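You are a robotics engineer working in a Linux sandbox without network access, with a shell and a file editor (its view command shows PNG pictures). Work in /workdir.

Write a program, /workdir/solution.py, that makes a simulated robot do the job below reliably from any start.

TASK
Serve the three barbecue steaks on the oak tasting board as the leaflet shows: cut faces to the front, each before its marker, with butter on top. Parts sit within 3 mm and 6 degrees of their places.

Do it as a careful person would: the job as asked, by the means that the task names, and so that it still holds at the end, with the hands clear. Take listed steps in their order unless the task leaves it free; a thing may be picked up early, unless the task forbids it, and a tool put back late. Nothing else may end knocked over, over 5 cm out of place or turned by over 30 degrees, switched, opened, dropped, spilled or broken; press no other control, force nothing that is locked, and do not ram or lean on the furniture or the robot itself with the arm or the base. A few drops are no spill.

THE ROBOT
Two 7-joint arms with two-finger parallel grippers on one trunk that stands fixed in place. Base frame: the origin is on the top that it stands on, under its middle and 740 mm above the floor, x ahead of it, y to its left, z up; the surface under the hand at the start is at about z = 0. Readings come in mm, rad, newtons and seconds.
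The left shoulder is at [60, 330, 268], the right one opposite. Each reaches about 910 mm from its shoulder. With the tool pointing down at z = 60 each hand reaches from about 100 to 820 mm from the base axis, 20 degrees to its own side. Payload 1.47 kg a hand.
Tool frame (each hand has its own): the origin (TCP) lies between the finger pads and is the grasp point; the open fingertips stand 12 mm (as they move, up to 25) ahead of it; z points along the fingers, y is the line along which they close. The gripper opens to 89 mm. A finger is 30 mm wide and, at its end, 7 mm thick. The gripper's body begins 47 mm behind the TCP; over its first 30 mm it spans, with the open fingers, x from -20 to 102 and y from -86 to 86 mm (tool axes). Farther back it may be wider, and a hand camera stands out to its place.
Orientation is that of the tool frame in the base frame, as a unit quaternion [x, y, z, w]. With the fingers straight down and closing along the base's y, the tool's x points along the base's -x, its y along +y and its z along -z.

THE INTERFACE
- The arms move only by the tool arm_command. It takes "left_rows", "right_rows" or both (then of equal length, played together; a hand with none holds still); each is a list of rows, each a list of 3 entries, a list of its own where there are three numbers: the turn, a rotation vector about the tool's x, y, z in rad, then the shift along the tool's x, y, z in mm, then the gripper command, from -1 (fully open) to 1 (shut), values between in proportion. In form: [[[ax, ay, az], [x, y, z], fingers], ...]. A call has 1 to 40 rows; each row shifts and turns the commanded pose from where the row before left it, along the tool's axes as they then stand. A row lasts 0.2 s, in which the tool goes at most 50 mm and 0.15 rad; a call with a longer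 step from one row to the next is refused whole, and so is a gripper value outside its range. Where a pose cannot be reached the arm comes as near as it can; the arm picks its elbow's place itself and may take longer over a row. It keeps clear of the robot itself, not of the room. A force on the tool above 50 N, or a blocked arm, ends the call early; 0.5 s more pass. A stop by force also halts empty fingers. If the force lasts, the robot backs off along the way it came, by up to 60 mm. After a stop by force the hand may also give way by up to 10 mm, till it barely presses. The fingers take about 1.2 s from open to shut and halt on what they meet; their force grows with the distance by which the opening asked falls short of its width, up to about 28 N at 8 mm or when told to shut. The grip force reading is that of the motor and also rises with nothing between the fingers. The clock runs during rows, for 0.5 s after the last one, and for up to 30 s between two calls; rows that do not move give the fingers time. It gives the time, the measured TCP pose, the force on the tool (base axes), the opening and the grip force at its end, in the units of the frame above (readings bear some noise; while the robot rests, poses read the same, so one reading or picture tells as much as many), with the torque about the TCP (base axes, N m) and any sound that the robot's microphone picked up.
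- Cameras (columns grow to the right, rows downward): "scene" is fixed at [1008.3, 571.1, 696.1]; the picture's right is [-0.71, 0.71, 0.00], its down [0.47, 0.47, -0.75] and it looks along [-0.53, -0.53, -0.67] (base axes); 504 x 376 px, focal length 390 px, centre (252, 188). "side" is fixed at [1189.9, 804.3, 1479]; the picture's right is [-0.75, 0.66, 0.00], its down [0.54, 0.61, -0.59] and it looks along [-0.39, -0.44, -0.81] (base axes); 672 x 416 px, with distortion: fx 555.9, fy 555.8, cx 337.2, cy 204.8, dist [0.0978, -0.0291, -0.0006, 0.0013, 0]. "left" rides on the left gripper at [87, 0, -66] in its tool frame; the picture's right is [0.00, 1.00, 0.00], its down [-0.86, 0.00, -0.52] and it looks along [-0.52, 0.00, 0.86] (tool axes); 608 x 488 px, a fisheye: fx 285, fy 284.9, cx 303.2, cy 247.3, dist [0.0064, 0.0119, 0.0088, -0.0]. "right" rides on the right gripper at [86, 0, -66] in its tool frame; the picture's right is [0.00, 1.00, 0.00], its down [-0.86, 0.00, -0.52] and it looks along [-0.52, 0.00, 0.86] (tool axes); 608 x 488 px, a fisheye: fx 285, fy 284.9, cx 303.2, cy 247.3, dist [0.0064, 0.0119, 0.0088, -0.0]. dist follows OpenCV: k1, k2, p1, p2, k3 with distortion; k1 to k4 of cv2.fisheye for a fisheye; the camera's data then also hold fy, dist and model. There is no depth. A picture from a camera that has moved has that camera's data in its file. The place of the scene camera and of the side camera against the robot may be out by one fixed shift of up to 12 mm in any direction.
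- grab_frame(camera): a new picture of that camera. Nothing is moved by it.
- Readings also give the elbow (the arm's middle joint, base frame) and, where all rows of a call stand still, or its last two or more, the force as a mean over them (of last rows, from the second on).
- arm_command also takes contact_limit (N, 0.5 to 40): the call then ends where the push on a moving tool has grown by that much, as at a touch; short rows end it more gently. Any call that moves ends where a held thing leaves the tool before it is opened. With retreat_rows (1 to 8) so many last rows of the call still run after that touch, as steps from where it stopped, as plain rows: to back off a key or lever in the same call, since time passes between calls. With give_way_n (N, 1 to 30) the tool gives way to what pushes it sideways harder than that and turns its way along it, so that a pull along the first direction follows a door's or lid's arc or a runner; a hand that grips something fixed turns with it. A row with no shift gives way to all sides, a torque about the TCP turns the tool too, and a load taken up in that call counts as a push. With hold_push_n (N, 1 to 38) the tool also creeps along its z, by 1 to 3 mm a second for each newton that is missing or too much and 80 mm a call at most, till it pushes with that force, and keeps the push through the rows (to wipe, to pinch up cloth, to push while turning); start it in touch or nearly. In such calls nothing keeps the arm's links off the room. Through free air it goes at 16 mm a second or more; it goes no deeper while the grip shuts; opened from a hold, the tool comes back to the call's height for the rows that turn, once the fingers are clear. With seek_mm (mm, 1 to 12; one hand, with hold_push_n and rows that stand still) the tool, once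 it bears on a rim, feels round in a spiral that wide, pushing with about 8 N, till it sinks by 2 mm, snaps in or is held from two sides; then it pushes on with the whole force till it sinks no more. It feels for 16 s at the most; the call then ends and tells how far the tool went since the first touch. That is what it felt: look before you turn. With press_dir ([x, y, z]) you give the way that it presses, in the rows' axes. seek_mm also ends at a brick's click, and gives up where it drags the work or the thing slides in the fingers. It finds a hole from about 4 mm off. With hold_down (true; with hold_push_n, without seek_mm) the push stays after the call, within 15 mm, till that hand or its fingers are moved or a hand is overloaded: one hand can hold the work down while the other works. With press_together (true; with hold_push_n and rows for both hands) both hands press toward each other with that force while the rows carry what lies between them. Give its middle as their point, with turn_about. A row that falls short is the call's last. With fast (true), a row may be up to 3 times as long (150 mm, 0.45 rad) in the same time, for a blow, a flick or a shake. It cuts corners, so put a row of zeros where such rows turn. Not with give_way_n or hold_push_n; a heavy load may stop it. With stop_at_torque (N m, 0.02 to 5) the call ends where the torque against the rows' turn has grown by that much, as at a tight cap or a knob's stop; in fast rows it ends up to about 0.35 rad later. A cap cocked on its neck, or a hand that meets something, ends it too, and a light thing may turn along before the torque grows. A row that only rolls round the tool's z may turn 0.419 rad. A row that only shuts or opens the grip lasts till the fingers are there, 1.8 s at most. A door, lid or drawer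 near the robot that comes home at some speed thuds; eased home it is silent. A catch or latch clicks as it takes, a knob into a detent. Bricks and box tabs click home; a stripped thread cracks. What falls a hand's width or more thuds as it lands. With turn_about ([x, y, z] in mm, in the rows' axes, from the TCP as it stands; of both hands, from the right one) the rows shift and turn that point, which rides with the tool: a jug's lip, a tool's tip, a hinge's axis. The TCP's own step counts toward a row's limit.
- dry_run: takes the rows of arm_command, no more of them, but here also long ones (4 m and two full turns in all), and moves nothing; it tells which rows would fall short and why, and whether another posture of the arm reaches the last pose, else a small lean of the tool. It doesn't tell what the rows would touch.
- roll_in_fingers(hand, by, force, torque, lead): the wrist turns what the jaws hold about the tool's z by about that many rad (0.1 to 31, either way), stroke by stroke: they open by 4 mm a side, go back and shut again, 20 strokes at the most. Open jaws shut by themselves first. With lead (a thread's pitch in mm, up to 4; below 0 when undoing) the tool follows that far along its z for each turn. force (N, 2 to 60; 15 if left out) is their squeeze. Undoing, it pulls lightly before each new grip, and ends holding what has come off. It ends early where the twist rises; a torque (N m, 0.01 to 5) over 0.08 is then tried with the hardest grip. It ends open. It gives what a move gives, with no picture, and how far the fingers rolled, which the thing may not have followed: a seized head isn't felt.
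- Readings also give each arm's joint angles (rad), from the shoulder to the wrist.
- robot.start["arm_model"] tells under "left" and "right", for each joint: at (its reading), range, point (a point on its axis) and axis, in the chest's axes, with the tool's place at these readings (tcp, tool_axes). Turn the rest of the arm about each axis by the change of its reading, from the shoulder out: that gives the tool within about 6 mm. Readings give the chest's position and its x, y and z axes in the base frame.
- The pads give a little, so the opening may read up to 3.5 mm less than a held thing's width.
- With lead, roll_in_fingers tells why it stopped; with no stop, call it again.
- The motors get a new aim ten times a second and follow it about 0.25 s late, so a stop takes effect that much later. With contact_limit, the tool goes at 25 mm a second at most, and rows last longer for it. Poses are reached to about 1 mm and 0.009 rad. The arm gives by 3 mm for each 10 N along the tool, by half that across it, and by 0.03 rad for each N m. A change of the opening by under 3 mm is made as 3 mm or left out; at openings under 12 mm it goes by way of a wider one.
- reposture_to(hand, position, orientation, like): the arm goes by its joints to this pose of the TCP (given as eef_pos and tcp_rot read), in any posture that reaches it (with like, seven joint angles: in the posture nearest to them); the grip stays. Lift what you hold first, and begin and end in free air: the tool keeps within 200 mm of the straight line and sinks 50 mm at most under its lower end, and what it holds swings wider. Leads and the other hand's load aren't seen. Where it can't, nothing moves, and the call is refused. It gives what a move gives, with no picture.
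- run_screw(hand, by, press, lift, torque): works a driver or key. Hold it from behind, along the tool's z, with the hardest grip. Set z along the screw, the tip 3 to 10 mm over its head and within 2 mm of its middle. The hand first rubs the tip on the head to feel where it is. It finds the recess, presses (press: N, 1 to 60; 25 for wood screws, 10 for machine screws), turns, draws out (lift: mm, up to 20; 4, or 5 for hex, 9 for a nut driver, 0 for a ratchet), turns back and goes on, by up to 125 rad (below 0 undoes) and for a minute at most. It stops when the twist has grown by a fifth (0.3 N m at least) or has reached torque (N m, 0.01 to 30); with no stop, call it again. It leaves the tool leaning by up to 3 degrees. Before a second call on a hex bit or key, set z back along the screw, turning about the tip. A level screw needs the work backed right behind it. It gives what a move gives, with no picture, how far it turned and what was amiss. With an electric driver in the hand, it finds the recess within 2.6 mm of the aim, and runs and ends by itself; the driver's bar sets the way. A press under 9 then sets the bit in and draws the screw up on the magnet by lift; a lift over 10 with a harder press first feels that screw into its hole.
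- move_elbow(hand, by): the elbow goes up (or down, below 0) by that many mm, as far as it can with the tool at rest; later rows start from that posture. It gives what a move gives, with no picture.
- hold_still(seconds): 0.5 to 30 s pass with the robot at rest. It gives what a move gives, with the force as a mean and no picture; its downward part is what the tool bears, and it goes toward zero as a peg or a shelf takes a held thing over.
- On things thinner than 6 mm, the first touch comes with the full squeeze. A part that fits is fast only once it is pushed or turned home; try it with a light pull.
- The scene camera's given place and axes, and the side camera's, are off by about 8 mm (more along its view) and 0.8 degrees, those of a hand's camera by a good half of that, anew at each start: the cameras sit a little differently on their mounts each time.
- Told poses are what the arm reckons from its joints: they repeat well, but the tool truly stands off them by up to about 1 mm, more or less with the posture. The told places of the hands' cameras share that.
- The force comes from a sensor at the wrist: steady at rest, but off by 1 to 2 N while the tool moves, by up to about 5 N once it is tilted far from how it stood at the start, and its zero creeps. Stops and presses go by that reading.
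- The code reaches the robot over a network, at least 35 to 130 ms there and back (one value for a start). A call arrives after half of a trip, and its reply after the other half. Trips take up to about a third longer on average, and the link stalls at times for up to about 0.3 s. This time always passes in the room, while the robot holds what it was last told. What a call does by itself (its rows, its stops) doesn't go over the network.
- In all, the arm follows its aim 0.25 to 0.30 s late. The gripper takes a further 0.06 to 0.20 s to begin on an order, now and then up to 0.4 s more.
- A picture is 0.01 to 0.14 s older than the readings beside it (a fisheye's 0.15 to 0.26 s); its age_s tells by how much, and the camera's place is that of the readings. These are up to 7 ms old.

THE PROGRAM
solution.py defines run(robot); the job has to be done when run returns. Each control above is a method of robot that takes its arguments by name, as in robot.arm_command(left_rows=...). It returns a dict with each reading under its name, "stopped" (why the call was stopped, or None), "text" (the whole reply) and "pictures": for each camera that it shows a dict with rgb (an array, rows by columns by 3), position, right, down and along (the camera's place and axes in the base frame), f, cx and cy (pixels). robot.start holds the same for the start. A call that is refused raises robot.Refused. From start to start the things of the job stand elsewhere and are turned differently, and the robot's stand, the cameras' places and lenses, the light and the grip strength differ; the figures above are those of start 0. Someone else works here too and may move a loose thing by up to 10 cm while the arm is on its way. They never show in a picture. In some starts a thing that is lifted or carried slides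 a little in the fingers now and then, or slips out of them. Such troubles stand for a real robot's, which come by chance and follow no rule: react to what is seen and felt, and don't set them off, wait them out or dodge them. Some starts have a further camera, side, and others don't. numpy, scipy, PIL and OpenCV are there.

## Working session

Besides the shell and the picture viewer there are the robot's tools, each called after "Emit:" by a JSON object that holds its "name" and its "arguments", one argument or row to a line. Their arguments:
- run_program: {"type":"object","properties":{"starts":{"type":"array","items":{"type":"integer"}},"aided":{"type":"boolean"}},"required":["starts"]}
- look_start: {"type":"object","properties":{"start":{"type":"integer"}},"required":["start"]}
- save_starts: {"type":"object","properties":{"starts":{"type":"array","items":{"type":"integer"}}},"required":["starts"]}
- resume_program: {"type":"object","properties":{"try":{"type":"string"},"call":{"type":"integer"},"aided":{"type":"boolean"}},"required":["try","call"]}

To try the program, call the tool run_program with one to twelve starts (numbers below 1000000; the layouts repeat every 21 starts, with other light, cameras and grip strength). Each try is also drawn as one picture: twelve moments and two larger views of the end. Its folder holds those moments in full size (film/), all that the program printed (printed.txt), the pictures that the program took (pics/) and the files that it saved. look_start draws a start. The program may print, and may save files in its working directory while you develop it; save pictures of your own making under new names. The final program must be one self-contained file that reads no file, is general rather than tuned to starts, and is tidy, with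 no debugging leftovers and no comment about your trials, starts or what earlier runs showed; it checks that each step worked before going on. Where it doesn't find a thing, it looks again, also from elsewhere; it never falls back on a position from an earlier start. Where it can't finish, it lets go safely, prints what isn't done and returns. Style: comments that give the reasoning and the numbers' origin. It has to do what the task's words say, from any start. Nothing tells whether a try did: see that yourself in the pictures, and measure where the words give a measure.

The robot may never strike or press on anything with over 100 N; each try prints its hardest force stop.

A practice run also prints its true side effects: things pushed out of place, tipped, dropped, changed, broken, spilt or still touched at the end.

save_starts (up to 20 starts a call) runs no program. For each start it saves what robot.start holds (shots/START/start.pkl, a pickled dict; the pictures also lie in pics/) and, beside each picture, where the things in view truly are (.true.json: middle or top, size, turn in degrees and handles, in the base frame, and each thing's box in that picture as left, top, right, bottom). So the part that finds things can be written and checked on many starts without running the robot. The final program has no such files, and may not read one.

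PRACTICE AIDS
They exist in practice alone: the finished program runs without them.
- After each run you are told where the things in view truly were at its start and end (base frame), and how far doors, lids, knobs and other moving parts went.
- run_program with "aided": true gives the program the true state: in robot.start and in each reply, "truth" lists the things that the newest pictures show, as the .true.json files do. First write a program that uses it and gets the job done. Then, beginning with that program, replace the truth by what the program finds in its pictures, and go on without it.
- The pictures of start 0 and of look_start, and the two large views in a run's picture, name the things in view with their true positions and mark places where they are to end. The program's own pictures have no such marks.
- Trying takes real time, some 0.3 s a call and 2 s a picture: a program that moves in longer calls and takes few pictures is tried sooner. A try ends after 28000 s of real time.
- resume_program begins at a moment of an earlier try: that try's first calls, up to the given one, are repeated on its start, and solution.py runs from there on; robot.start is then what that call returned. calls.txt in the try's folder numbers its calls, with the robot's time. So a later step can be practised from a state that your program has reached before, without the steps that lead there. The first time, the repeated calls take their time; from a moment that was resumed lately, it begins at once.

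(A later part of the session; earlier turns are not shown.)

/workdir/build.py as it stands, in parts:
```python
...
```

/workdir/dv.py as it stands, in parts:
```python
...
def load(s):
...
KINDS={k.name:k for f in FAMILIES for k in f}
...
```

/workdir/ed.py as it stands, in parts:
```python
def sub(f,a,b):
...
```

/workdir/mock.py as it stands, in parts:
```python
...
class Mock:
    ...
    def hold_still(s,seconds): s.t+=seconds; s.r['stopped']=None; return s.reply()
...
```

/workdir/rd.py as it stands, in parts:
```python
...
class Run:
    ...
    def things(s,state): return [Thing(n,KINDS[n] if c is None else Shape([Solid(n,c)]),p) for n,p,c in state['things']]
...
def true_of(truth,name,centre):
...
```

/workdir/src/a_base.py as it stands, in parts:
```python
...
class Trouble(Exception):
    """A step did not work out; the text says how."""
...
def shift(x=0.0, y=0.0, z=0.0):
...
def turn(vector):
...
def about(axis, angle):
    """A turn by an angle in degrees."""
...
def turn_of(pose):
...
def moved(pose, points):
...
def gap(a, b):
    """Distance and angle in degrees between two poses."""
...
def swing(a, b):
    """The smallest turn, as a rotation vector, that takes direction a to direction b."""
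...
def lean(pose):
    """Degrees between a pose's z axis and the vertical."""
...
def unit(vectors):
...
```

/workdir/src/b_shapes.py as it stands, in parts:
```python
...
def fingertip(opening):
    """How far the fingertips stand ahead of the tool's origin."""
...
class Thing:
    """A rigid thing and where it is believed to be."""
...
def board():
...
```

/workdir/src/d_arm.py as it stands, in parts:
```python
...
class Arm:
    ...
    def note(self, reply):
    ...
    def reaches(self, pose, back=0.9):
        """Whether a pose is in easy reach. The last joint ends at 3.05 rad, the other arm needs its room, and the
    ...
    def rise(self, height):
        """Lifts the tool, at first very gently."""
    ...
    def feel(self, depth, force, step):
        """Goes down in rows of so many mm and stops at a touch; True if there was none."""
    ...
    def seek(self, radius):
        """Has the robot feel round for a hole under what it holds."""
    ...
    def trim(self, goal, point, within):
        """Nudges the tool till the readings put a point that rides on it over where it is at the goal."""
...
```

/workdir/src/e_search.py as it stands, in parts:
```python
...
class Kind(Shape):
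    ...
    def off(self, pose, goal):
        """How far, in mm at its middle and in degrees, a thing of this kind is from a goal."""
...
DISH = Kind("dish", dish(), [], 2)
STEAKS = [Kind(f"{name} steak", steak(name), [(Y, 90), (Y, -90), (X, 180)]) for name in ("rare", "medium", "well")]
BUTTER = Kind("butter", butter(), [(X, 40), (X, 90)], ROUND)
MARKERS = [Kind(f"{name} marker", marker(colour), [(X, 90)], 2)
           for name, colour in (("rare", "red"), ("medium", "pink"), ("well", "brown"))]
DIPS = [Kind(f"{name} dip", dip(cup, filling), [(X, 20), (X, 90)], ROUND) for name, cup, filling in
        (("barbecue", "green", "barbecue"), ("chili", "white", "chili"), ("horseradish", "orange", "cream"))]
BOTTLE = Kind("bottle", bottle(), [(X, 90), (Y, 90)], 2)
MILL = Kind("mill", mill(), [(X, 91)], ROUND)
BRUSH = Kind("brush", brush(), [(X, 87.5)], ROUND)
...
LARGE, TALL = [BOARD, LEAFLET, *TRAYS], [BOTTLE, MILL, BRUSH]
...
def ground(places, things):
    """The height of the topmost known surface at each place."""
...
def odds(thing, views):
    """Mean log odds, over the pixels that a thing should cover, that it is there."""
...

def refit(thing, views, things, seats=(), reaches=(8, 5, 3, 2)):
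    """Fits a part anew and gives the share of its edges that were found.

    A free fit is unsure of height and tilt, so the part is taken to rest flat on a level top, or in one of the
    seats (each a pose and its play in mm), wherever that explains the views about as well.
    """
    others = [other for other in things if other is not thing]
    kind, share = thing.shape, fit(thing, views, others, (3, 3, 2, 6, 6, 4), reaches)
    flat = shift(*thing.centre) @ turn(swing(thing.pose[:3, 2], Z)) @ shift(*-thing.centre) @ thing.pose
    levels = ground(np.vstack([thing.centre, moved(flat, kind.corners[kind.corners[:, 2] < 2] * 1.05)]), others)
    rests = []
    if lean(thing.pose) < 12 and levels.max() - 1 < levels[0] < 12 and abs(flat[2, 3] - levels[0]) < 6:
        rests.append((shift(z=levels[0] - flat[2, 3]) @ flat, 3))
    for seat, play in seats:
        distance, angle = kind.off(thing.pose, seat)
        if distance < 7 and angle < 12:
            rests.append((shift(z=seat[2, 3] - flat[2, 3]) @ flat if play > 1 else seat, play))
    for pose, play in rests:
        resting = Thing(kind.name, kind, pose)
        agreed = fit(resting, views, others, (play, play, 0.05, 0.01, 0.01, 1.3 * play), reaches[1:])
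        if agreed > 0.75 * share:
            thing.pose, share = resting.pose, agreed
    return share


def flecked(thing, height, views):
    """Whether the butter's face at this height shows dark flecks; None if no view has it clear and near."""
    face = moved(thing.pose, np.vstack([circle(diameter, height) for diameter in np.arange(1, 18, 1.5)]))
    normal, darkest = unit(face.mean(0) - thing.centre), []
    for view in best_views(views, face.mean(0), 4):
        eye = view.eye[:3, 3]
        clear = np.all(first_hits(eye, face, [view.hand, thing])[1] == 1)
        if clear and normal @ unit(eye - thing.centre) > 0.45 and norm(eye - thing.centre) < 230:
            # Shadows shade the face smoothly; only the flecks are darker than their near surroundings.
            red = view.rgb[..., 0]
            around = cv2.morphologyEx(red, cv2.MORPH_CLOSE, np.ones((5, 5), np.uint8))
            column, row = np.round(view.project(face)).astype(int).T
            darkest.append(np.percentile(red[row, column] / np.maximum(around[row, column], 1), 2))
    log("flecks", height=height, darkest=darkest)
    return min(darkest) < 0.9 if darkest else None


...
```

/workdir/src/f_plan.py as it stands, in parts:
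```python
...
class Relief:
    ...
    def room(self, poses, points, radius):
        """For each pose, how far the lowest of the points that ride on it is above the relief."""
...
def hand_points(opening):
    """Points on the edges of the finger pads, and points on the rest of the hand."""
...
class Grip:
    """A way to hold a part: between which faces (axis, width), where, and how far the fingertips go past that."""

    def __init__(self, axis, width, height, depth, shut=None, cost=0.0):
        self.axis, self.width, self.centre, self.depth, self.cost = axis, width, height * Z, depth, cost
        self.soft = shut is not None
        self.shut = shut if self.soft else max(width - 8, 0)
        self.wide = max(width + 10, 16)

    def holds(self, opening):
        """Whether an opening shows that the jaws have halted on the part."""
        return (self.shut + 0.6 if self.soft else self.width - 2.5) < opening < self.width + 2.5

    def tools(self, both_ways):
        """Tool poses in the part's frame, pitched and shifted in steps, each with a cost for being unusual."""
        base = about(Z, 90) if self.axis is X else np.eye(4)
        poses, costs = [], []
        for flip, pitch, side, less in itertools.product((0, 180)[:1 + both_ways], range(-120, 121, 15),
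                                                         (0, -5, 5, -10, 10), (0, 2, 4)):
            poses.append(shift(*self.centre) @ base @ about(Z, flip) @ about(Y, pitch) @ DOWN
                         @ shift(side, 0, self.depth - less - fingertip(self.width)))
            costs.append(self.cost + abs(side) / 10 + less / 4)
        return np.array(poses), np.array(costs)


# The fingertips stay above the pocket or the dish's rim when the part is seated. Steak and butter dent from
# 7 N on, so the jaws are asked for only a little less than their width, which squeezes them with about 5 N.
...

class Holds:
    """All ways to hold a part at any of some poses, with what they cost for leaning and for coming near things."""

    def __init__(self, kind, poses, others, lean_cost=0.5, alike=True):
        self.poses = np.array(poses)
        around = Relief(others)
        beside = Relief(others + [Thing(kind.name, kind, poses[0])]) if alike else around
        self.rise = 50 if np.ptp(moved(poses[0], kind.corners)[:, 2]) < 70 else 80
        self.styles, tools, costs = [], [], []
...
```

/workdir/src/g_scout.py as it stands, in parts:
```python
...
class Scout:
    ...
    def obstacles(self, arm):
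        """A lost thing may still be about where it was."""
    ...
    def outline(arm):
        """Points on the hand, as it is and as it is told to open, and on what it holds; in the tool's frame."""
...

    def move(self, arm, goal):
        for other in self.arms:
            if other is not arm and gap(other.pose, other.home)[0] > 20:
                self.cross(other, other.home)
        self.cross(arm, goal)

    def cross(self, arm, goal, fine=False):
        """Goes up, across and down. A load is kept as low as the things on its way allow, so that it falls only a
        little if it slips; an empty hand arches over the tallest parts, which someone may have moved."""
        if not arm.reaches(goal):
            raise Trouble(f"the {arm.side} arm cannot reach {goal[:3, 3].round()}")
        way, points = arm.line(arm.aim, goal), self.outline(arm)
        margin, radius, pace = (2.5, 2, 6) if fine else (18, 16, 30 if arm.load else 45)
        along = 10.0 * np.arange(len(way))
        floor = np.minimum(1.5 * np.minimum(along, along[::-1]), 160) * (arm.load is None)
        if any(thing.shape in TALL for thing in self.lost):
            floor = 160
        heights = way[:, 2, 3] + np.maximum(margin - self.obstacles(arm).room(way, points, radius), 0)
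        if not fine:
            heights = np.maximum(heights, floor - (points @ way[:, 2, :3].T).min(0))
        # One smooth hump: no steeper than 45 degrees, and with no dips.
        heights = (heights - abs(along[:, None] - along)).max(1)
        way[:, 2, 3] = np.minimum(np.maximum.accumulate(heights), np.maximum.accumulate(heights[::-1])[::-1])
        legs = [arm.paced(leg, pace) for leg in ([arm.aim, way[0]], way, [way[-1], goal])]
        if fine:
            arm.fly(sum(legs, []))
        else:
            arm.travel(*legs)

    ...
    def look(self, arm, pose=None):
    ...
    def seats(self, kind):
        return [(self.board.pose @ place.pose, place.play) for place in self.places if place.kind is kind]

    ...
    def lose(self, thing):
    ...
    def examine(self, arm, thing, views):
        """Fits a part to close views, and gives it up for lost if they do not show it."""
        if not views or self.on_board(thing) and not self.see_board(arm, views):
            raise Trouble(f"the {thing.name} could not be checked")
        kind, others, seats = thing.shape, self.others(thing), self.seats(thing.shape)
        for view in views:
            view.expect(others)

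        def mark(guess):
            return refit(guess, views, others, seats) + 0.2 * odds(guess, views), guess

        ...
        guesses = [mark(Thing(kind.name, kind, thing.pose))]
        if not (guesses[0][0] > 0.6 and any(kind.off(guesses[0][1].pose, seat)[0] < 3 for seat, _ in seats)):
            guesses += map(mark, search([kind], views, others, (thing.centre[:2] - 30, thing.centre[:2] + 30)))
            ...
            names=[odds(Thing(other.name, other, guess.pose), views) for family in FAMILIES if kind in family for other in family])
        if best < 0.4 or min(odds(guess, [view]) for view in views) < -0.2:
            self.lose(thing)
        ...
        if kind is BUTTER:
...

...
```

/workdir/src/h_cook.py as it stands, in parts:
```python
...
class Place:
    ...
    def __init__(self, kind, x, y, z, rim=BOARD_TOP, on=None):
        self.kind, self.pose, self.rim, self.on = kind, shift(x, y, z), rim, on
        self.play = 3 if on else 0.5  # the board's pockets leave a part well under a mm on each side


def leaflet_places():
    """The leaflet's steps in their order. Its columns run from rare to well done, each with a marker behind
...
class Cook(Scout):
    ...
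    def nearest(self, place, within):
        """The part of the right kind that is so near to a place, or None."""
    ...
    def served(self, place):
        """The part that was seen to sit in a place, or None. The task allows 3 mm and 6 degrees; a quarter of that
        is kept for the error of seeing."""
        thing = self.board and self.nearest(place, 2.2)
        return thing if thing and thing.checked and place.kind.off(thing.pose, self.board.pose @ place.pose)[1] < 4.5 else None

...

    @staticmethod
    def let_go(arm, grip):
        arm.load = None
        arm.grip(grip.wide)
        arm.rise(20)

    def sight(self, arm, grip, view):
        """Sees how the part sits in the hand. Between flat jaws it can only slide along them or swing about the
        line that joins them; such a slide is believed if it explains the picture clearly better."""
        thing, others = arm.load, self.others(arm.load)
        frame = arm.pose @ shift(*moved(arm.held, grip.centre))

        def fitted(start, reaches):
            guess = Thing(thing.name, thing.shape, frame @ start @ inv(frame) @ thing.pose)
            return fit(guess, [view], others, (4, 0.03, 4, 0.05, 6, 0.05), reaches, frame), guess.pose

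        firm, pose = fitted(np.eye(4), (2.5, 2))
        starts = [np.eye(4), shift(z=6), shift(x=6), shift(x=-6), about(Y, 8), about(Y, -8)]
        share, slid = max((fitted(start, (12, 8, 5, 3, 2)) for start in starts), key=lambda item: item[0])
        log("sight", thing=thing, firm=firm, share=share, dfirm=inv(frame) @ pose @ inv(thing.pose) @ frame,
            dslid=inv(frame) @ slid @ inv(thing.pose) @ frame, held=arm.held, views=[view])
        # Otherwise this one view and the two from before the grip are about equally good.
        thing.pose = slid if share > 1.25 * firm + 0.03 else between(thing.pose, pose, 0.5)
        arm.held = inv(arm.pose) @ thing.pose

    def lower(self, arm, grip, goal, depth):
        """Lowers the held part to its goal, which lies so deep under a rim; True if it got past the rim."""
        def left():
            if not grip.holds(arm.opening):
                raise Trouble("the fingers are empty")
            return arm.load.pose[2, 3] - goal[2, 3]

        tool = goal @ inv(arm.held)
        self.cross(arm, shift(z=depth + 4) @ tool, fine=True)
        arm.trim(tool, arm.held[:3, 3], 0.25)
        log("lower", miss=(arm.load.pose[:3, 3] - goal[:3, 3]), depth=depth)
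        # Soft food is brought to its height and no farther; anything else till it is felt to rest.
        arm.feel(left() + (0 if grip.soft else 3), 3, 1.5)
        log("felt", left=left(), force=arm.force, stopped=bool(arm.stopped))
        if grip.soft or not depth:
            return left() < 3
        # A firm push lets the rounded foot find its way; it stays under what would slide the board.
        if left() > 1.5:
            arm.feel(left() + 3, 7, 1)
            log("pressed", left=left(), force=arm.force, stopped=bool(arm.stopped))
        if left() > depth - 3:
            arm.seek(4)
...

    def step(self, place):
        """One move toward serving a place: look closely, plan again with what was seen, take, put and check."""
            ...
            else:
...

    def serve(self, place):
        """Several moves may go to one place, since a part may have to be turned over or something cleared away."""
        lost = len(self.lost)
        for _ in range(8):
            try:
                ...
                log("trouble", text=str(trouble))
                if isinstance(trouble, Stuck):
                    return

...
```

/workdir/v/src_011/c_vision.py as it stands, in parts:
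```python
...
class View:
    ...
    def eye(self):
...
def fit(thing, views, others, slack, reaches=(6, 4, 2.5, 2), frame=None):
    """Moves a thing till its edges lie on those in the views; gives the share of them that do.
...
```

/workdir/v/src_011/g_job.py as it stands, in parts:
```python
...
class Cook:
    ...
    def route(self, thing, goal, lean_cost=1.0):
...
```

```bash
cd /workdir && cat ed.py && cat > p1.py <<'EOF'
from ed import sub
# ---- refit
s=open('src/e_search.py').read()
a=s.index('def refit('); b=s.index('def flecked(')
s=s[:a]+'''def refit(thing, views, things, seats=(), reaches=(8, 5, 3, 2)):
    """Fits a part anew and gives the share of its edges that were found.

    A free fit is unsure of height and tilt, so the part is taken to rest flat on a level top, or in one of the
    seats (each a pose, and whether a pocket holds it there), wherever that explains the views about as well.
    """
    others, before = [other for other in things if other is not thing], thing.pose
    kind, share = thing.shape, fit(thing, views, others, (3, 3, 2, 6, 6, 4), reaches)
    flat = shift(*thing.centre) @ turn(swing(thing.pose[:3, 2], Z)) @ shift(*-thing.centre) @ thing.pose
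    levels = ground(np.vstack([thing.centre, moved(flat, kind.corners[kind.corners[:, 2] < 2] * 1.05)]), others)

    def resting(pose, pocket):
        guess = Thing(kind.name, kind, pose)
        if pocket:
            return fit(guess, views, others, (0.5, 0.5, 0.5, 1, 1, 0.6), (2.5, 2)), guess.pose
        return fit(guess, views, others, (3, 3, 0.05, 0.01, 0.01, 4), reaches[1:]), guess.pose

    rests = [(0.75 * share, thing.pose)]
    if lean(thing.pose) < 12 and levels.max() - 1 < levels[0] < 12 and abs(flat[2, 3] - levels[0]) < 6:
        rests.append(resting(shift(z=levels[0] - flat[2, 3]) @ flat, False))
    for seat, pocket in seats:
        if np.all(np.less(kind.off(thing.pose, seat), (7, 12))):
            rests.append(resting(seat if pocket else shift(z=seat[2, 3] - flat[2, 3]) @ flat, pocket))
        elif kind.off(before, seat)[0] < 3:
            rests.append(resting(seat if pocket else before, pocket))
    agreed, thing.pose = max(rests, key=lambda rest: rest[0])
    return max(agreed, share)


'''+s[b:]
open('src/e_search.py','w').write(s)

# ---- grips
sub('f_plan.py','''    """A way to hold a part: between which faces (axis, width), where, and how far the fingertips go past that."""

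    def __init__(self, axis, width, height, depth, shut=None, cost=0.0):
        self.axis, self.width, self.centre, self.depth, self.cost = axis, width, height * Z, depth, cost''','''    """A way to hold a part: between which faces (axis, width), where, and how far the fingertips may go past that."""

    def __init__(self, axis, width, height, depths, shut=None, cost=0.0):
        self.axis, self.width, self.centre, self.depths, self.cost = axis, width, height * Z, depths, cost''')
sub('f_plan.py','''        for flip, pitch, side, less in itertools.product((0, 180)[:1 + both_ways], range(-120, 121, 15),
                                                         (0, -5, 5, -10, 10), (0, 2, 4)):''','''        for flip, pitch, side, depth in itertools.product((0, 180)[:1 + both_ways], range(-120, 121, 15),
                                                          (0, -5, 5, -10, 10), self.depths):''')
sub('f_plan.py','''self.depth - less - fingertip(self.width)))
            costs.append(self.cost + abs(side) / 10 + less / 4)''','''depth - fingertip(self.width)))
            costs.append(self.cost + abs(side) / 10 + self.depths.index(depth) / 2)''')
s=open('src/f_plan.py').read()
a=s.index('# The fingertips stay above the pocket'); b=s.index('class Holds:')
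s=s[:a]+'''# A deep grip lets a part slide a long way before it is lost, but the fingertips have to stay above the pocket or
# the dish's rim when the part is seated. Steak and butter dent from 7 N on, so the jaws are asked for only a little
# less than their width, which squeezes them with about 5 N. The later grips serve for parts that lie on their side.
GRIPS = {DISH: [Grip(X, 58, 14, (5, 3, 1))], BUTTER: [Grip(X, 24, 6, (3.5, 1.5, -0.5), shut=21)],
         BOTTLE: [Grip(Y, 32, 80, (9, 4, 0))] + [Grip(X, 56, height, (11, 7, 4), cost=0.7) for height in (50, 78, 22)],
         MILL: [Grip(X, 39, 74, (12, 6, -9)), Grip(X, 37, 49, (12, 8, 5), cost=0.3), Grip(X, 42, 12, (12, 8, 5), cost=1)],
         BRUSH: [Grip(X, 22, 118, (22, 14, 6)), Grip(X, 12, 62, (5, 3), cost=1)],
         **{kind: [Grip(X, 44, 20, (4.5, 2.5, 0.5), shut=41.4)] for kind in STEAKS},
         **{kind: [Grip(Y, 4, 42, (14, 6, -1)), Grip(X, 46, 52, (2, 0, -2), cost=1)] for kind in MARKERS},
         **{kind: [Grip(X, 44, 23, (12, 9, 6))] for kind in DIPS}}


'''+s[b:]
open('src/f_plan.py','w').write(s)

# ---- scout
sub('g_scout.py','''        margin, radius, pace = (2.5, 2, 6) if fine else (18, 16, 30 if arm.load else 45)
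''','''        margin, radius, pace = (2.5, 2, 6) if fine else (max(18, self.slack(arm)), 16, 30) if arm.load else (18, 16, 45)
''')
sub('g_scout.py','''    def move(self, arm, goal):''','''    @staticmethod
    def slack(arm):
        """About how far the load can slide down and still be in the fingers."""
        tips = moved(arm.pose, hand_points(round(arm.opening))[0])[:, 2].min()
        return min(moved(arm.pose @ arm.held, arm.load.shape.corners)[:, 2].max() - tips, 34)

    def move(self, arm, goal):''')
sub('g_scout.py','''        return [(self.board.pose @ place.pose, place.play) for place in self.places if place.kind is kind]''','''        """The poses in which a kind may rest in its places. A marker has play enough in its slot to lean."""
        leans = [shift(z=8) @ about(X, angle) @ shift(z=-8) for angle in ((0, -3, 3) if kind in MARKERS else (0,))]
        return [(self.board.pose @ place.pose @ rock, not place.on) for place in self.places if place.kind is kind for rock in leans]''')
sub('g_scout.py','''        if not (guesses[0][0] > 0.6 and any(kind.off(guesses[0][1].pose, seat)[0] < 3 for seat, _ in seats)):''','''        if not (guesses[0][0] > 0.5 and any(kind.off(guesses[0][1].pose, seat)[0] < 3 for seat, _ in seats)):''')
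sub('g_scout.py','''        if best < 0.4 or min(odds(guess, [view]) for view in views) < -0.2:''','''        # Glossy parts mirror the board and the hand casts a shadow, so colours count only where they flatly disagree.
        if best < (0.25 if kind in TALL else 0.35) or min(odds(guess, [view]) for view in views) < -1.2:''')

# ---- cook
sub('h_cook.py','''        self.play = 3 if on else 0.5  # the board's pockets leave a part well under a mm on each side
''','''        # The task allows 3 mm and 6 degrees. Part of that is kept for the error of seeing, less where a pocket
        # leaves the part under a mm of play anyway.
        self.limits = (2.2, 4.5) if on else (2.6, 5.2)
''')
sub('h_cook.py','''        """The part that was seen to sit in a place, or None. The task allows 3 mm and 6 degrees; a quarter of that
        is kept for the error of seeing."""
        thing = self.board and self.nearest(place, 2.2)
        return thing if thing and thing.checked and place.kind.off(thing.pose, self.board.pose @ place.pose)[1] < 4.5 else None''','''        """The part that was seen to sit in a place, or None."""
        thing = self.board and self.nearest(place, place.limits[0])
        square = thing and place.kind.off(thing.pose, self.board.pose @ place.pose)[1] < place.limits[1]
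        return thing if square and thing.checked else None''')
s=open('src/h_cook.py').read()
a=s.index('    def sight('); b=s.index('    def step(')
s=s[:a]+'''    def sight(self, arm, grip, view):
        """Sees how the part sits in the hand. Between flat jaws it may slide down, and seldom sideways or round the
        line that joins them. One view tells these apart poorly, so the rarer has to explain it clearly better."""
        thing, others = arm.load, self.others(arm.load)
        frame = arm.pose @ shift(*moved(arm.held, grip.centre))
        frame = frame @ turn(Y * atan2(-frame[2, 0], -frame[2, 2]))  # z as nearly downward as the jaws allow

        def fitted(start, slack, reaches, belief):
            guess = Thing(thing.name, thing.shape, frame @ start @ inv(frame) @ thing.pose)
            return belief * fit(guess, [view], others, slack, reaches, frame), guess.pose

        straight, free = (0.01, 0.01, 4, 0.01, 0.01, 0.01), (4, 0.01, 4, 0.01, 6, 0.01)
        firm = fitted(np.eye(4), straight, (2.5, 2), 1)
        slid = max([firm] + [fitted(shift(z=z), straight, (5, 3, 2), 0.9) for z in np.arange(2, self.slack(arm), 3)],
                   key=lambda guess: guess[0])
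        sunk = inv(frame) @ slid[1] @ inv(thing.pose) @ frame
        starts = [sunk @ about(Y, angle) for angle in (0, -10, 10, -25, 25)] + [sunk @ shift(x) for x in (-7, 7)]
        swung = max((fitted(start, free, (12, 8, 5, 3, 2), 0.7) for start in starts), key=lambda guess: guess[0])
        log("sight", thing=thing, marks=[firm[0], slid[0], swung[0]], sunk=sunk[2, 3], swung=inv(frame) @ swung[1] @ inv(thing.pose) @ frame,
            held=arm.held, views=[view])
        thing.pose = swung[1] if swung[0] > slid[0] + 0.02 else slid[1]
        arm.held = inv(arm.pose) @ thing.pose

    def lower(self, arm, grip, goal, depth):
        """Lowers the held part to its goal, which lies so deep under a rim; True if it got past the rim."""
        def left():
            if not grip.holds(arm.opening):
                raise Trouble("the fingers have lost their hold")
            return arm.load.pose[2, 3] - goal[2, 3]

        tool = goal @ inv(arm.held)
        self.cross(arm, shift(z=max(left(), depth + 5)) @ tool, fine=True)
        if not arm.feel(left() - depth - 5, 4, 4) and left() > depth + 7:
            return False
        arm.trim(tool, arm.held[:3, 3], 0.25)
        log("lower", miss=(arm.load.pose[:3, 3] - goal[:3, 3]), depth=depth)
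        # Soft food is brought to its height and no farther; anything else till it is felt to rest.
        arm.feel(left() + (0 if grip.soft else 3), 3, 1.5)
        log("felt", left=left(), force=arm.force, stopped=bool(arm.stopped))
        if grip.soft or not depth:
            return left() < 3.5
        # A firm push lets the rounded foot find its way; it stays under what would slide the board.
        entered = depth - min(0.55 * depth, 8)
        if left() > 2:
            arm.feel(left() + 3, 7, 1)
            log("pressed", left=left(), force=arm.force, stopped=bool(arm.stopped))
        if entered < left() < depth + 3:
            arm.seek(4)
            log("sought", left=left(), force=arm.force, off=arm.load.pose[:3, 3] - goal[:3, 3])
        return left() < entered

    def put(self, route, local):
        """Carries the held part to the route's goal, given in the board's frame if it is a place, and lets go."""
        arm, grip, thing, place = route.arm, route.grip, route.thing, route.place
        depth = place.rim - place.pose[2, 3] if place else 0

        def goal():
            return self.board.pose @ local if place else route.goal

        for _ in range(3):
            # From a little way back, the part's foot is not seen against the rim that it has to enter.
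            tool, height = goal() @ inv(arm.held), depth + max(15, self.slack(arm))
            hover = shift(*height * Z - 15 * unit(tool[:3, 0] * [1, 1, 0])) @ tool
            if not arm.reaches(hover) or self.obstacles(arm).room(hover[None], self.outline(arm), 8)[0] < 5:
                hover = shift(z=height + 10) @ tool
            view = self.look(arm, hover)
            if not grip.holds(arm.opening):
                raise Trouble("the fingers have lost their hold")
            before = arm.held
            self.sight(arm, grip, view)
            if (not place or self.see_board(arm, [view])) and np.all(np.less(gap(before, arm.held), (8, 4))):
                break
        if not self.lower(arm, grip, goal(), depth):
            raise Trouble(f"the {thing.name} did not go down to its place")
        tool = arm.aim
        thing.pose = goal()
        self.let_go(arm, grip)
        return tool

    def carry(self, route):
        """Brings the part that was just taken to its goal; failing that, it is set down where it came from."""
        arm, grip, thing = route.arm, route.grip, route.thing
        local = inv(self.board.pose) @ route.goal
        for attempt in range(6):
            try:
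                arm.rise(20)
                if attempt < 4 and grip.holds(arm.opening):
                    return self.put(route, local)
                self.move(arm, shift(z=60) @ route.start @ inv(arm.held))
                break
            except self.troubles as trouble:
                log("trouble", text=str(trouble), opening=arm.opening, thing=thing)
                arm.note(arm.robot.hold_still(seconds=0.5))
                if arm.opening < grip.shut + 0.6:
                    self.lose(thing)
                    self.let_go(arm, grip)
                    raise Trouble(f"the {thing.name} slipped out of the fingers") from trouble
                print(trouble)
        arm.feel(moved(thing.pose, thing.shape.corners)[:, 2].min(), 3, 3)
        self.let_go(arm, grip)
        arm.shunned.append(route.goal @ route.tool)
        raise Trouble(f"the {thing.name} was set down again")

'''+s[b:]
open('src/h_cook.py','w').write(s)
sub('h_cook.py','''        lost = len(self.lost)
        for _ in range(8):''','''        lost, troubles = len(self.lost), 0
        for _ in range(10):''')
sub('h_cook.py','''                if isinstance(trouble, Stuck):
                    return''','''                troubles += 1
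                if isinstance(trouble, Stuck) or troubles > 4:
                    return''')
EOF
python p1.py && cat > t35.py <<'EOF'
# replays logged sights and examines through the present code
from rd import *
L=[]
def log(tag,**kw): L.append(kw)
class Ck(Cook):
    def __init__(s,T): s.things=T; s.places=leaflet_places(); s.board=[t for t in T if t.name=='board'][0]; s.lost=[]; s.arms=[]
    def see_board(s,*a): return True
for rn in sys.argv[2:]:
    R=Run(rn)
    for e in R.E:
        if e['tag']!=sys.argv[1]: continue
        n,pose=e['thing']; k=KINDS[n]; T=R.things(e['state']); me=min([t for t in T if t.name==n],key=lambda t:norm(t.pose[:3,3]-pose[:3,3])); V=[R.view(i) for i in e['views']]; c=Ck(T)
        if e['tag']=='sight':
            a=V[0].arm; a.load=me; a.held=e['held']; me.pose=pose; g=GRIPS[k][0]; c.sight(a,g,V[0]); l=L[-1]; t=true_of(e['truth'],n,me.centre); d=l['swung']
            print(e['call'],n[:9],np.round(l['marks'],2),f"{l['sunk']:.1f}",f"SWUNG {d[0,3]:.0f} {d[2,3]:.0f} {degrees(turn_of(d)[1]):.0f}"*int(l['marks'][2]>l['marks'][1]+.02),'' if t is None else f"err {((np.array(t['centre'])-me.centre)@a.pose[:3,:3]).round(1)} tilt {t['tilt']}/{lean(me.pose):.0f}")
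        elif any(k.off(pose,s)[0]<8 for s,_ in c.seats(k)) and e['call']<1100:
            try: c.examine(None,me,V); r=''
            except Trouble: r='LOST'
            print(e['call'],n[:9],np.round(L[-1].get('marks',L[-2 if len(L)>1 else -1].get('marks')),2),np.round(min(k.off(me.pose,c.board.pose@p.pose) for p in c.places if p.kind is k),1),r,end=' | ')
EOF
python t35.py sight 015_start0 015_start2 | tr -s ' '; python t35.py examine 015_start0 015_start2
```

```text
def sub(f,a,b):
    f='/workdir/src/'+f if '/' not in f else f
    s=open(f).read(); assert s.count(a)==1,(f,a[:60],s.count(a)); open(f,'w').write(s.replace(a,b))Traceback (most recent call last):
  File "/workdir/t35.py", line 14, in <module>
    a=V[0].arm; a.load=me; a.held=e['held']; me.pose=pose; g=GRIPS[k][0]; c.sight(a,g,V[0]); l=L[-1]; t=true_of(e['truth'],n,me.centre); d=l['swung']
                                                                          ~~~~~~~^^^^^^^^^^
  File "/workdir/src/h_cook.py", line 147, in sight
    log("sight", thing=thing, marks=[firm[0], slid[0], swung[0]], sunk=sunk[2, 3], swung=inv(frame) @ swung[1] @ inv(thing.pose) @ frame,
    ^^^
NameError: name 'log' is not defined
Traceback (most recent call last):
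  File "/workdir/t35.py", line 17, in <module>
    try: c.examine(None,me,V); r=''
         ~~~~~~~~~^^^^^^^^^^^
  File "/workdir/src/g_scout.py", line 226, in examine
    log("examine", thing=guess, marks=[item[0] for item in guesses], odds=[odds(guess, [view]) for view in views],
    ^^^
NameError: name 'log' is not defined
```

```bash
cd /workdir && sed -i 's/^def log(tag,\*\*kw): L.append(kw)/import rd; rd.log=lambda tag,**kw: L.append(kw)/' t35.py && (python t35.py sight 015_start0 015_start2 | tr -s ' ' > /tmp/a.txt & python t35.py examine 015_start0 015_start2 > /tmp/b.txt; wait; cat /tmp/a.txt /tmp/b.txt)
```

```text
88 dish [0.52 0.52 0.4 ] -1.0 err [-0.8 -0.6 0.6] tilt 0/0
115 dish [0.53 0.53 0.36] -1.1 err [-0.2 -0.6 1.2] tilt 0/0
150 dish [0.12 0.44 0.37] 5.8 err [-0.7 -0.7 1.1] tilt 0/0
156 dish [0.4 0.4 0.38] -0.0 err [ 4.2 -0. 3.8] tilt 7/0
229 rare stea [0.39 0.39 0.3 ] 1.6 err [ 0.3 -0.3 0.3] tilt 1/1
260 medium st [0.24 0.44 0.26] 4.6 err [ 0.2 0. -1.2] tilt 1/0
263 medium st [0.35 0.35 0.4 ] -0.8 SWUNG -3 -6 15 err [-0.4 -0.4 -0.2] tilt 18/15
266 medium st [0.46 0.46 0.32] 0.6 err [-0.4 -0.5 -0.2] tilt 3/0
297 well stea [0.22 0.49 0.43] 4.3 err [-0.5 0.1 -0.3] tilt 1/0
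300 well stea [0.58 0.58 0.41] 0.0 err [-0.5 -0.2 -1.1] tilt 3/0
333 butter [0.32 0.32 0.29] -0.6 err [-0.1 -0. -0.2] tilt 1/0
386 butter [0.31 0.31 0.34] -1.1 SWUNG -1 0 -28 err [-0.3 0.1 -0.6] tilt 0/28
423 butter [0.65 0.65 0.52] 0.6 err [ 0.1 -0.2 0.6] tilt 1/0
447 rare mark [0.59 0.59 0.45] -1.6 err [ 0.2 -0.4 0.7] tilt 0/0
481 rare mark [0.63 0.63 0.45] -1.5 err [ 0.3 -0.4 0.4] tilt 0/0
510 rare mark [0.25 0.42 0.47] 19.2 SWUNG 2 17 1 err [-0.2 0.1 0.8] tilt 0/1
513 rare mark [0.38 0.38 0.4 ] 0.8 err [-3.6 -0. 11.9] tilt 8/1
516 rare mark [0.6 0.6 0.45] 0.1 err [ 0.1 -0.4 0.3] tilt 2/0
548 medium ma [0.51 0.51 0.46] 0.5 err [0.7 0.1 0.7] tilt 1/0
579 well mark [0.21 0.21 0.2 ] 0.8 err [-0.6 -0.7 -1.7] tilt 0/0
606 barbecue [0.35 0.35 0.28] -0.4 err [-0.3 0.1 0.1] tilt 0/0
634 chili dip [0.44 0.44 0.45] -0.4 err [-0. -1. -0.] tilt 0/0
669 horseradi [0.37 0.37 0.32] -0.2 err [ 0.3 -0.5 0.6] tilt 0/0
701 bottle [0.25 0.26 0.22] 1.8 
731 mill [0.22 0.22 0.22] 0.0 
931 brush [0.5 0.5 0.36] 0.1 
144 dish [0.6 0.6 0.43] -0.6 err [-0. 0.4 0.5] tilt 0/0
169 dish [0.53 0.53 0.39] -0.9 err [-0.1 0.1 0.2] tilt 0/0
201 dish [0.55 0.55 0.4 ] -1.0 err [-0.3 0.1 0.3] tilt 0/0
237 rare stea [0.34 0.34 0.29] -0.3 err [-1.1 0.8 -0.3] tilt 0/0
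264 medium st [0.37 0.37 0.36] -0.6 err [ 0.1 0.9 -0. ] tilt 0/0
295 well stea [0.43 0.43 0.42] -0.1 err [-0.5 0.5 0.1] tilt 0/0
322 butter [0.44 0.44 0.38] -0.5 err [1. 1.2 0.3] tilt 1/0
406 butter [0.42 0.42 0.44] -0.1 SWUNG -1 1 -3 err [ 1.2 0.9 -1.6] tilt 1/3
439 butter [0.51 0.51 0.45] 1.9 err [1.4 0.3 1. ] tilt 3/0
467 rare mark [0.67 0.67 0.49] -1.3 err [-0.4 -0.5 0.5] tilt 0/0
495 medium ma [0.64 0.64 0.52] 0.6 err [ 1.1 0.5 -0.3] tilt 0/0
522 well mark [0.26 0.26 0.2 ] -0.7 err [-0.1 -0. 0.5] tilt 0/0
549 barbecue [0.39 0.39 0.32] -0.1 err [-0.4 -0. -0.4] tilt 0/0
576 chili dip [0.52 0.52 0.42] -1.5 err [-1.4 0.4 1.7] tilt 0/0
922 bottle [0.31 0.31 0.24] -0.1 
951 mill [0.15 0.19 0.19] 11.6 
954 mill [0.28 0.28 0.21] 0.0 
966 mill [0.32 0.32 0.24] 1.1 
1301 brush [0.42 0.42 0.32] -0.4 
1313 brush [0.41 0.41 0.31] -0.4 
2096 rare stea [0.28 0.28 0.29] 0.7 err [-1. 0.2 1.4] tilt 5/0
2129 butter [0.45 0.45 0.48] -0.8 SWUNG -2 1 -3 err [ 1.8 0.5 -2. ] tilt 0/3
102 dish [0.94] [1.  1.2]  | 129 dish [0.97] [0.5 1. ]  | 209 dish [1.13] [0.6 0.9]  | 243 rare stea [0.67] [0.7 0.2]  | 280 medium st [0.84] [1.4 0.3]  | 314 well stea [0.82] [0.8 0.5]  | Traceback (most recent call last):
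  File "/workdir/t35.py", line 19, in <module>
    print(e['call'],n[:9],np.round(L[-1].get('marks',L[-2 if len(L)>1 else -1].get('marks')),2),np.round(min(k.off(me.pose,c.board.pose@p.pose) for p in c.places if p.kind is k),1),r,end=' | ')
                          ~~~~~~~~^^^^^^^^^^^^^^^^^^^^^^^^^^^^^^^^^^^^^^^^^^^^^^^^^^^^^^^^^^^^^
    return _wrapfunc(a, 'round', decimals=decimals, out=out)
    return _wrapit(obj, method, *args, **kwds)
    result = getattr(arr, method)(*args, **kwds)
TypeError: unsupported operand type(s) for *: 'NoneType' and 'float'
```

```bash
cd /workdir && cat > p2.py <<'EOF'
from ed import sub
sub('h_cook.py','''    def sight(self, arm, grip, view):''','''    def sight(self, arm, grip, view, missed):''')
sub('h_cook.py','''line that joins them. One view tells these apart poorly, so the rarer has to explain it clearly better."""''','''line that joins them. One view tells these apart poorly, so the rarer has to explain it clearly better,
        unless the part has already missed its place."""''')
sub('h_cook.py','''(12, 8, 5, 3, 2), 0.7) for start in starts), key=lambda guess: guess[0])''','''(12, 8, 5, 3, 2), 0.95 if missed else 0.7) for start in starts),
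                    key=lambda guess: guess[0])''')
sub('h_cook.py','slid[0] + 0.02','slid[0] + 0.04')
sub('h_cook.py','self.sight(arm, grip, view)','self.sight(arm, grip, view, missed)')
sub('h_cook.py','def put(self, route, local):','def put(self, route, local, missed):')
sub('h_cook.py','return self.put(route, local)','return self.put(route, local, attempt % 2)')
EOF
python p2.py; sed -i 's/c.sight(a,g,V\[0\])/c.sight(a,g,V[0],False)/; s/np.round(L\[-1\].get(.marks.,L\[-2 if len(L)>1 else -1\].get(.marks.)),2)/np.round([l for l in L if "marks" in l][-1]["marks"],2)/; s/\]+.02)/]+.04)/' t35.py
(python t35.py examine 015_start0 > /tmp/a.txt & python t35.py examine 015_start2 > /tmp/b.txt; wait; cat /tmp/a.txt /tmp/b.txt | tr -s ' '); echo; (python mock.py 0 4 8 13 15 20 > /tmp/a.txt & python mock.py 1 5 10 12 17 18 > /tmp/b.txt; wait; cat /tmp/a.txt /tmp/b.txt | uniq | cut -c1-420)
```

```text
102 dish [0.94] [1. 1.2] | 129 dish [0.97] [0.5 1. ] | 209 dish [1.13] [0.6 0.9] | 243 rare stea [0.67] [0.7 0.2] | 280 medium st [0.84] [1.4 0.3] | 314 well stea [0.82] [0.8 0.5] | 347 butter [1.11] [0.6 0.1] | 400 butter [1.16] [1.3 0.1] | 433 butter [1.33] [0.3 0.3] | 461 rare mark [1.07] [1.7 3.2] | 467 rare mark [1.05] [1.7 3.4] | 495 rare mark [0.98] [1. 2.6] | 501 rare mark [0.99] [0.8 2.6] | 527 rare mark [0.96] [1.1 3.1] | 563 medium ma [1.] [0.7 1.1] | 593 well mark [0.82] [0.7 0.4] | 617 barbecue [0.59] [0.7 1.1] | 648 chili dip [1.02] [0.3 1.4] | 683 horseradi [0.87] [0.5 1.1] | 718 bottle [0.62] [0.7 0.5] | 742 mill [0.39] [0.7 1.3] | 779 mill [0.39] [1. 0.6] | 812 mill [0.39] [1. 0.5] | 845 mill [0.44] [1.1 0.6] | 878 mill [0.4] [1.1 0.7] | 911 mill [0.45] [1. 0.6] | 945 brush [0.85] [0.5 0.6] | 154 dish [1.11] [0.8 0.6] | 183 dish [1.08] [0.6 0.5] | 216 dish [1.14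] [0.9 0.8] | 251 rare stea [0.72] [1.1 0.1] | 278 medium st [0.72] [0.8 0.1] | 309 well stea [0.73] [0.8 0.8] | 336 butter [1.11] [1.8 0.1] | 420 butter [1.11] [1.3 0.1] | 449 butter [1.27] [0.9 0.3] | 477 rare mark [1.08] [0.6 0.5] | 505 medium ma [1.17] [0.4 0.4] | 532 well mark [0.82] [0.3 0.3] | 563 barbecue [0.76] [0.5 1. ] | 590 chili dip [0.96] [0.8 0.9] | 936 bottle [0.62] [0.8 0.8] | 1040 mill [0.36] [1.3 0.1] | 1083 mill [0.36] [1.3 0.2] | 
Still running in the background as job /tmp/bash_jobs.1000/1dcbfad235b4 (pid 4802).
```

```bash
cd /workdir && cat /tmp/a.txt /tmp/b.txt | uniq | cut -c1-400; python build.py dev
```

```text
All parts are in their places.
0 cpu 54s sim 719s rep 29 j2 -0.53 j7 2.22 room 14  | butter 2.9 l 6/30 w24 0 []
All parts are in their places.
4 cpu 89s sim 765s rep 37 j2 -0.59 j7 2.41 room 16  | mill 9.3 l 14/14 w39 ->580,367 l91 | mill 4.0 l 61/30 w39 0 []
All parts are in their places.
8 cpu 155s sim 780s rep 49 j2 -0.57 j7 2.54 room 5 left butter [684. 331.  63.] q[ 0.19  1.05 -0.48  0.96  0.5   1.52 -0.73] | butter 2.9 l 18/15 w24 | bottle 9.2 l 2/0 w56 ->614,475 l90 | bottle 5.3 l 60/30 w56 0 []
All parts are in their places.
13 cpu 61s sim 786s rep 54 j2 -0.65 j7 2.37 room 14  | mill 8.9 l 13/14 w39 ->605,417 l91 | mill 4.1 l 61/30 w39 0 []
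All parts are in their places.
15 cpu 108s sim 814s rep 62 j2 -0.53 j7 2.54 room 10  | butter 5.7 l 28/20 w24 ->527,362 l40 | bottle 8.0 l 30/60 w56 0 []
All parts are in their places.
20 cpu 71s sim 811s rep 66 j2 -0.57 j7 2.59 room 9  | mill 8.3 l 14/14 w39 ->580,367 l91 | mill 4.1 l 61/30 w39 0 []
All parts are in their places.
1 cpu 57s sim 791s rep 78 j2 -0.81 j7 2.27 room 6 left butter [725. 388. 126.] q[ 0.18  0.84 -0.44  1.17  0.34  1.2   1.05] | butter 3.7 l 20/30 w24 0 []
All parts are in their places.
5 cpu 98s sim 770s rep 41 j2 -0.56 j7 2.34 room 10  | rare steak 5.0 l 0/0 w44 ->630,410 l0 | butter 3.0 l 13/30 w24 0 []
All parts are in their places.
10 cpu 82s sim 795s rep 64 j2 -0.53 j7 2.36 room 16  | mill 8.3 l 13/14 w39 ->605,392 l91 | mill 4.1 l 61/30 w39 0 []
All parts are in their places.
12 cpu 123s sim 807s rep 66 j2 -0.60 j7 2.41 room 13  | butter 2.8 l 3/30 w24 | bottle 10.7 l 14/15 w56 ->580,379 l90 | bottle 5.2 l 60/30 w56 0 []
All parts are in their places.
17 cpu 160s sim 798s rep 42 j2 -0.55 j7 2.38 room 29  | mill 13.6 l 0/0 w39 ->580,535 l0 | bottle 11.7 l 14/15 w56 ->580,379 l90 | bottle 5.2 l 60/30 w56 0 []
All parts are in their places.
18 cpu 64s sim 788s rep 46 j2 -0.52 j7 2.72 room 4 right horseradish dip [ 667. -483.   34.] q[ 0.02  0.79 -0.35  1.51  0.31  0.89  0.07] | mill 8.3 l 13/14 w39 ->605,392 l91 | mill 4.1 l 61/30 w39 0 []
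1923 lines
```

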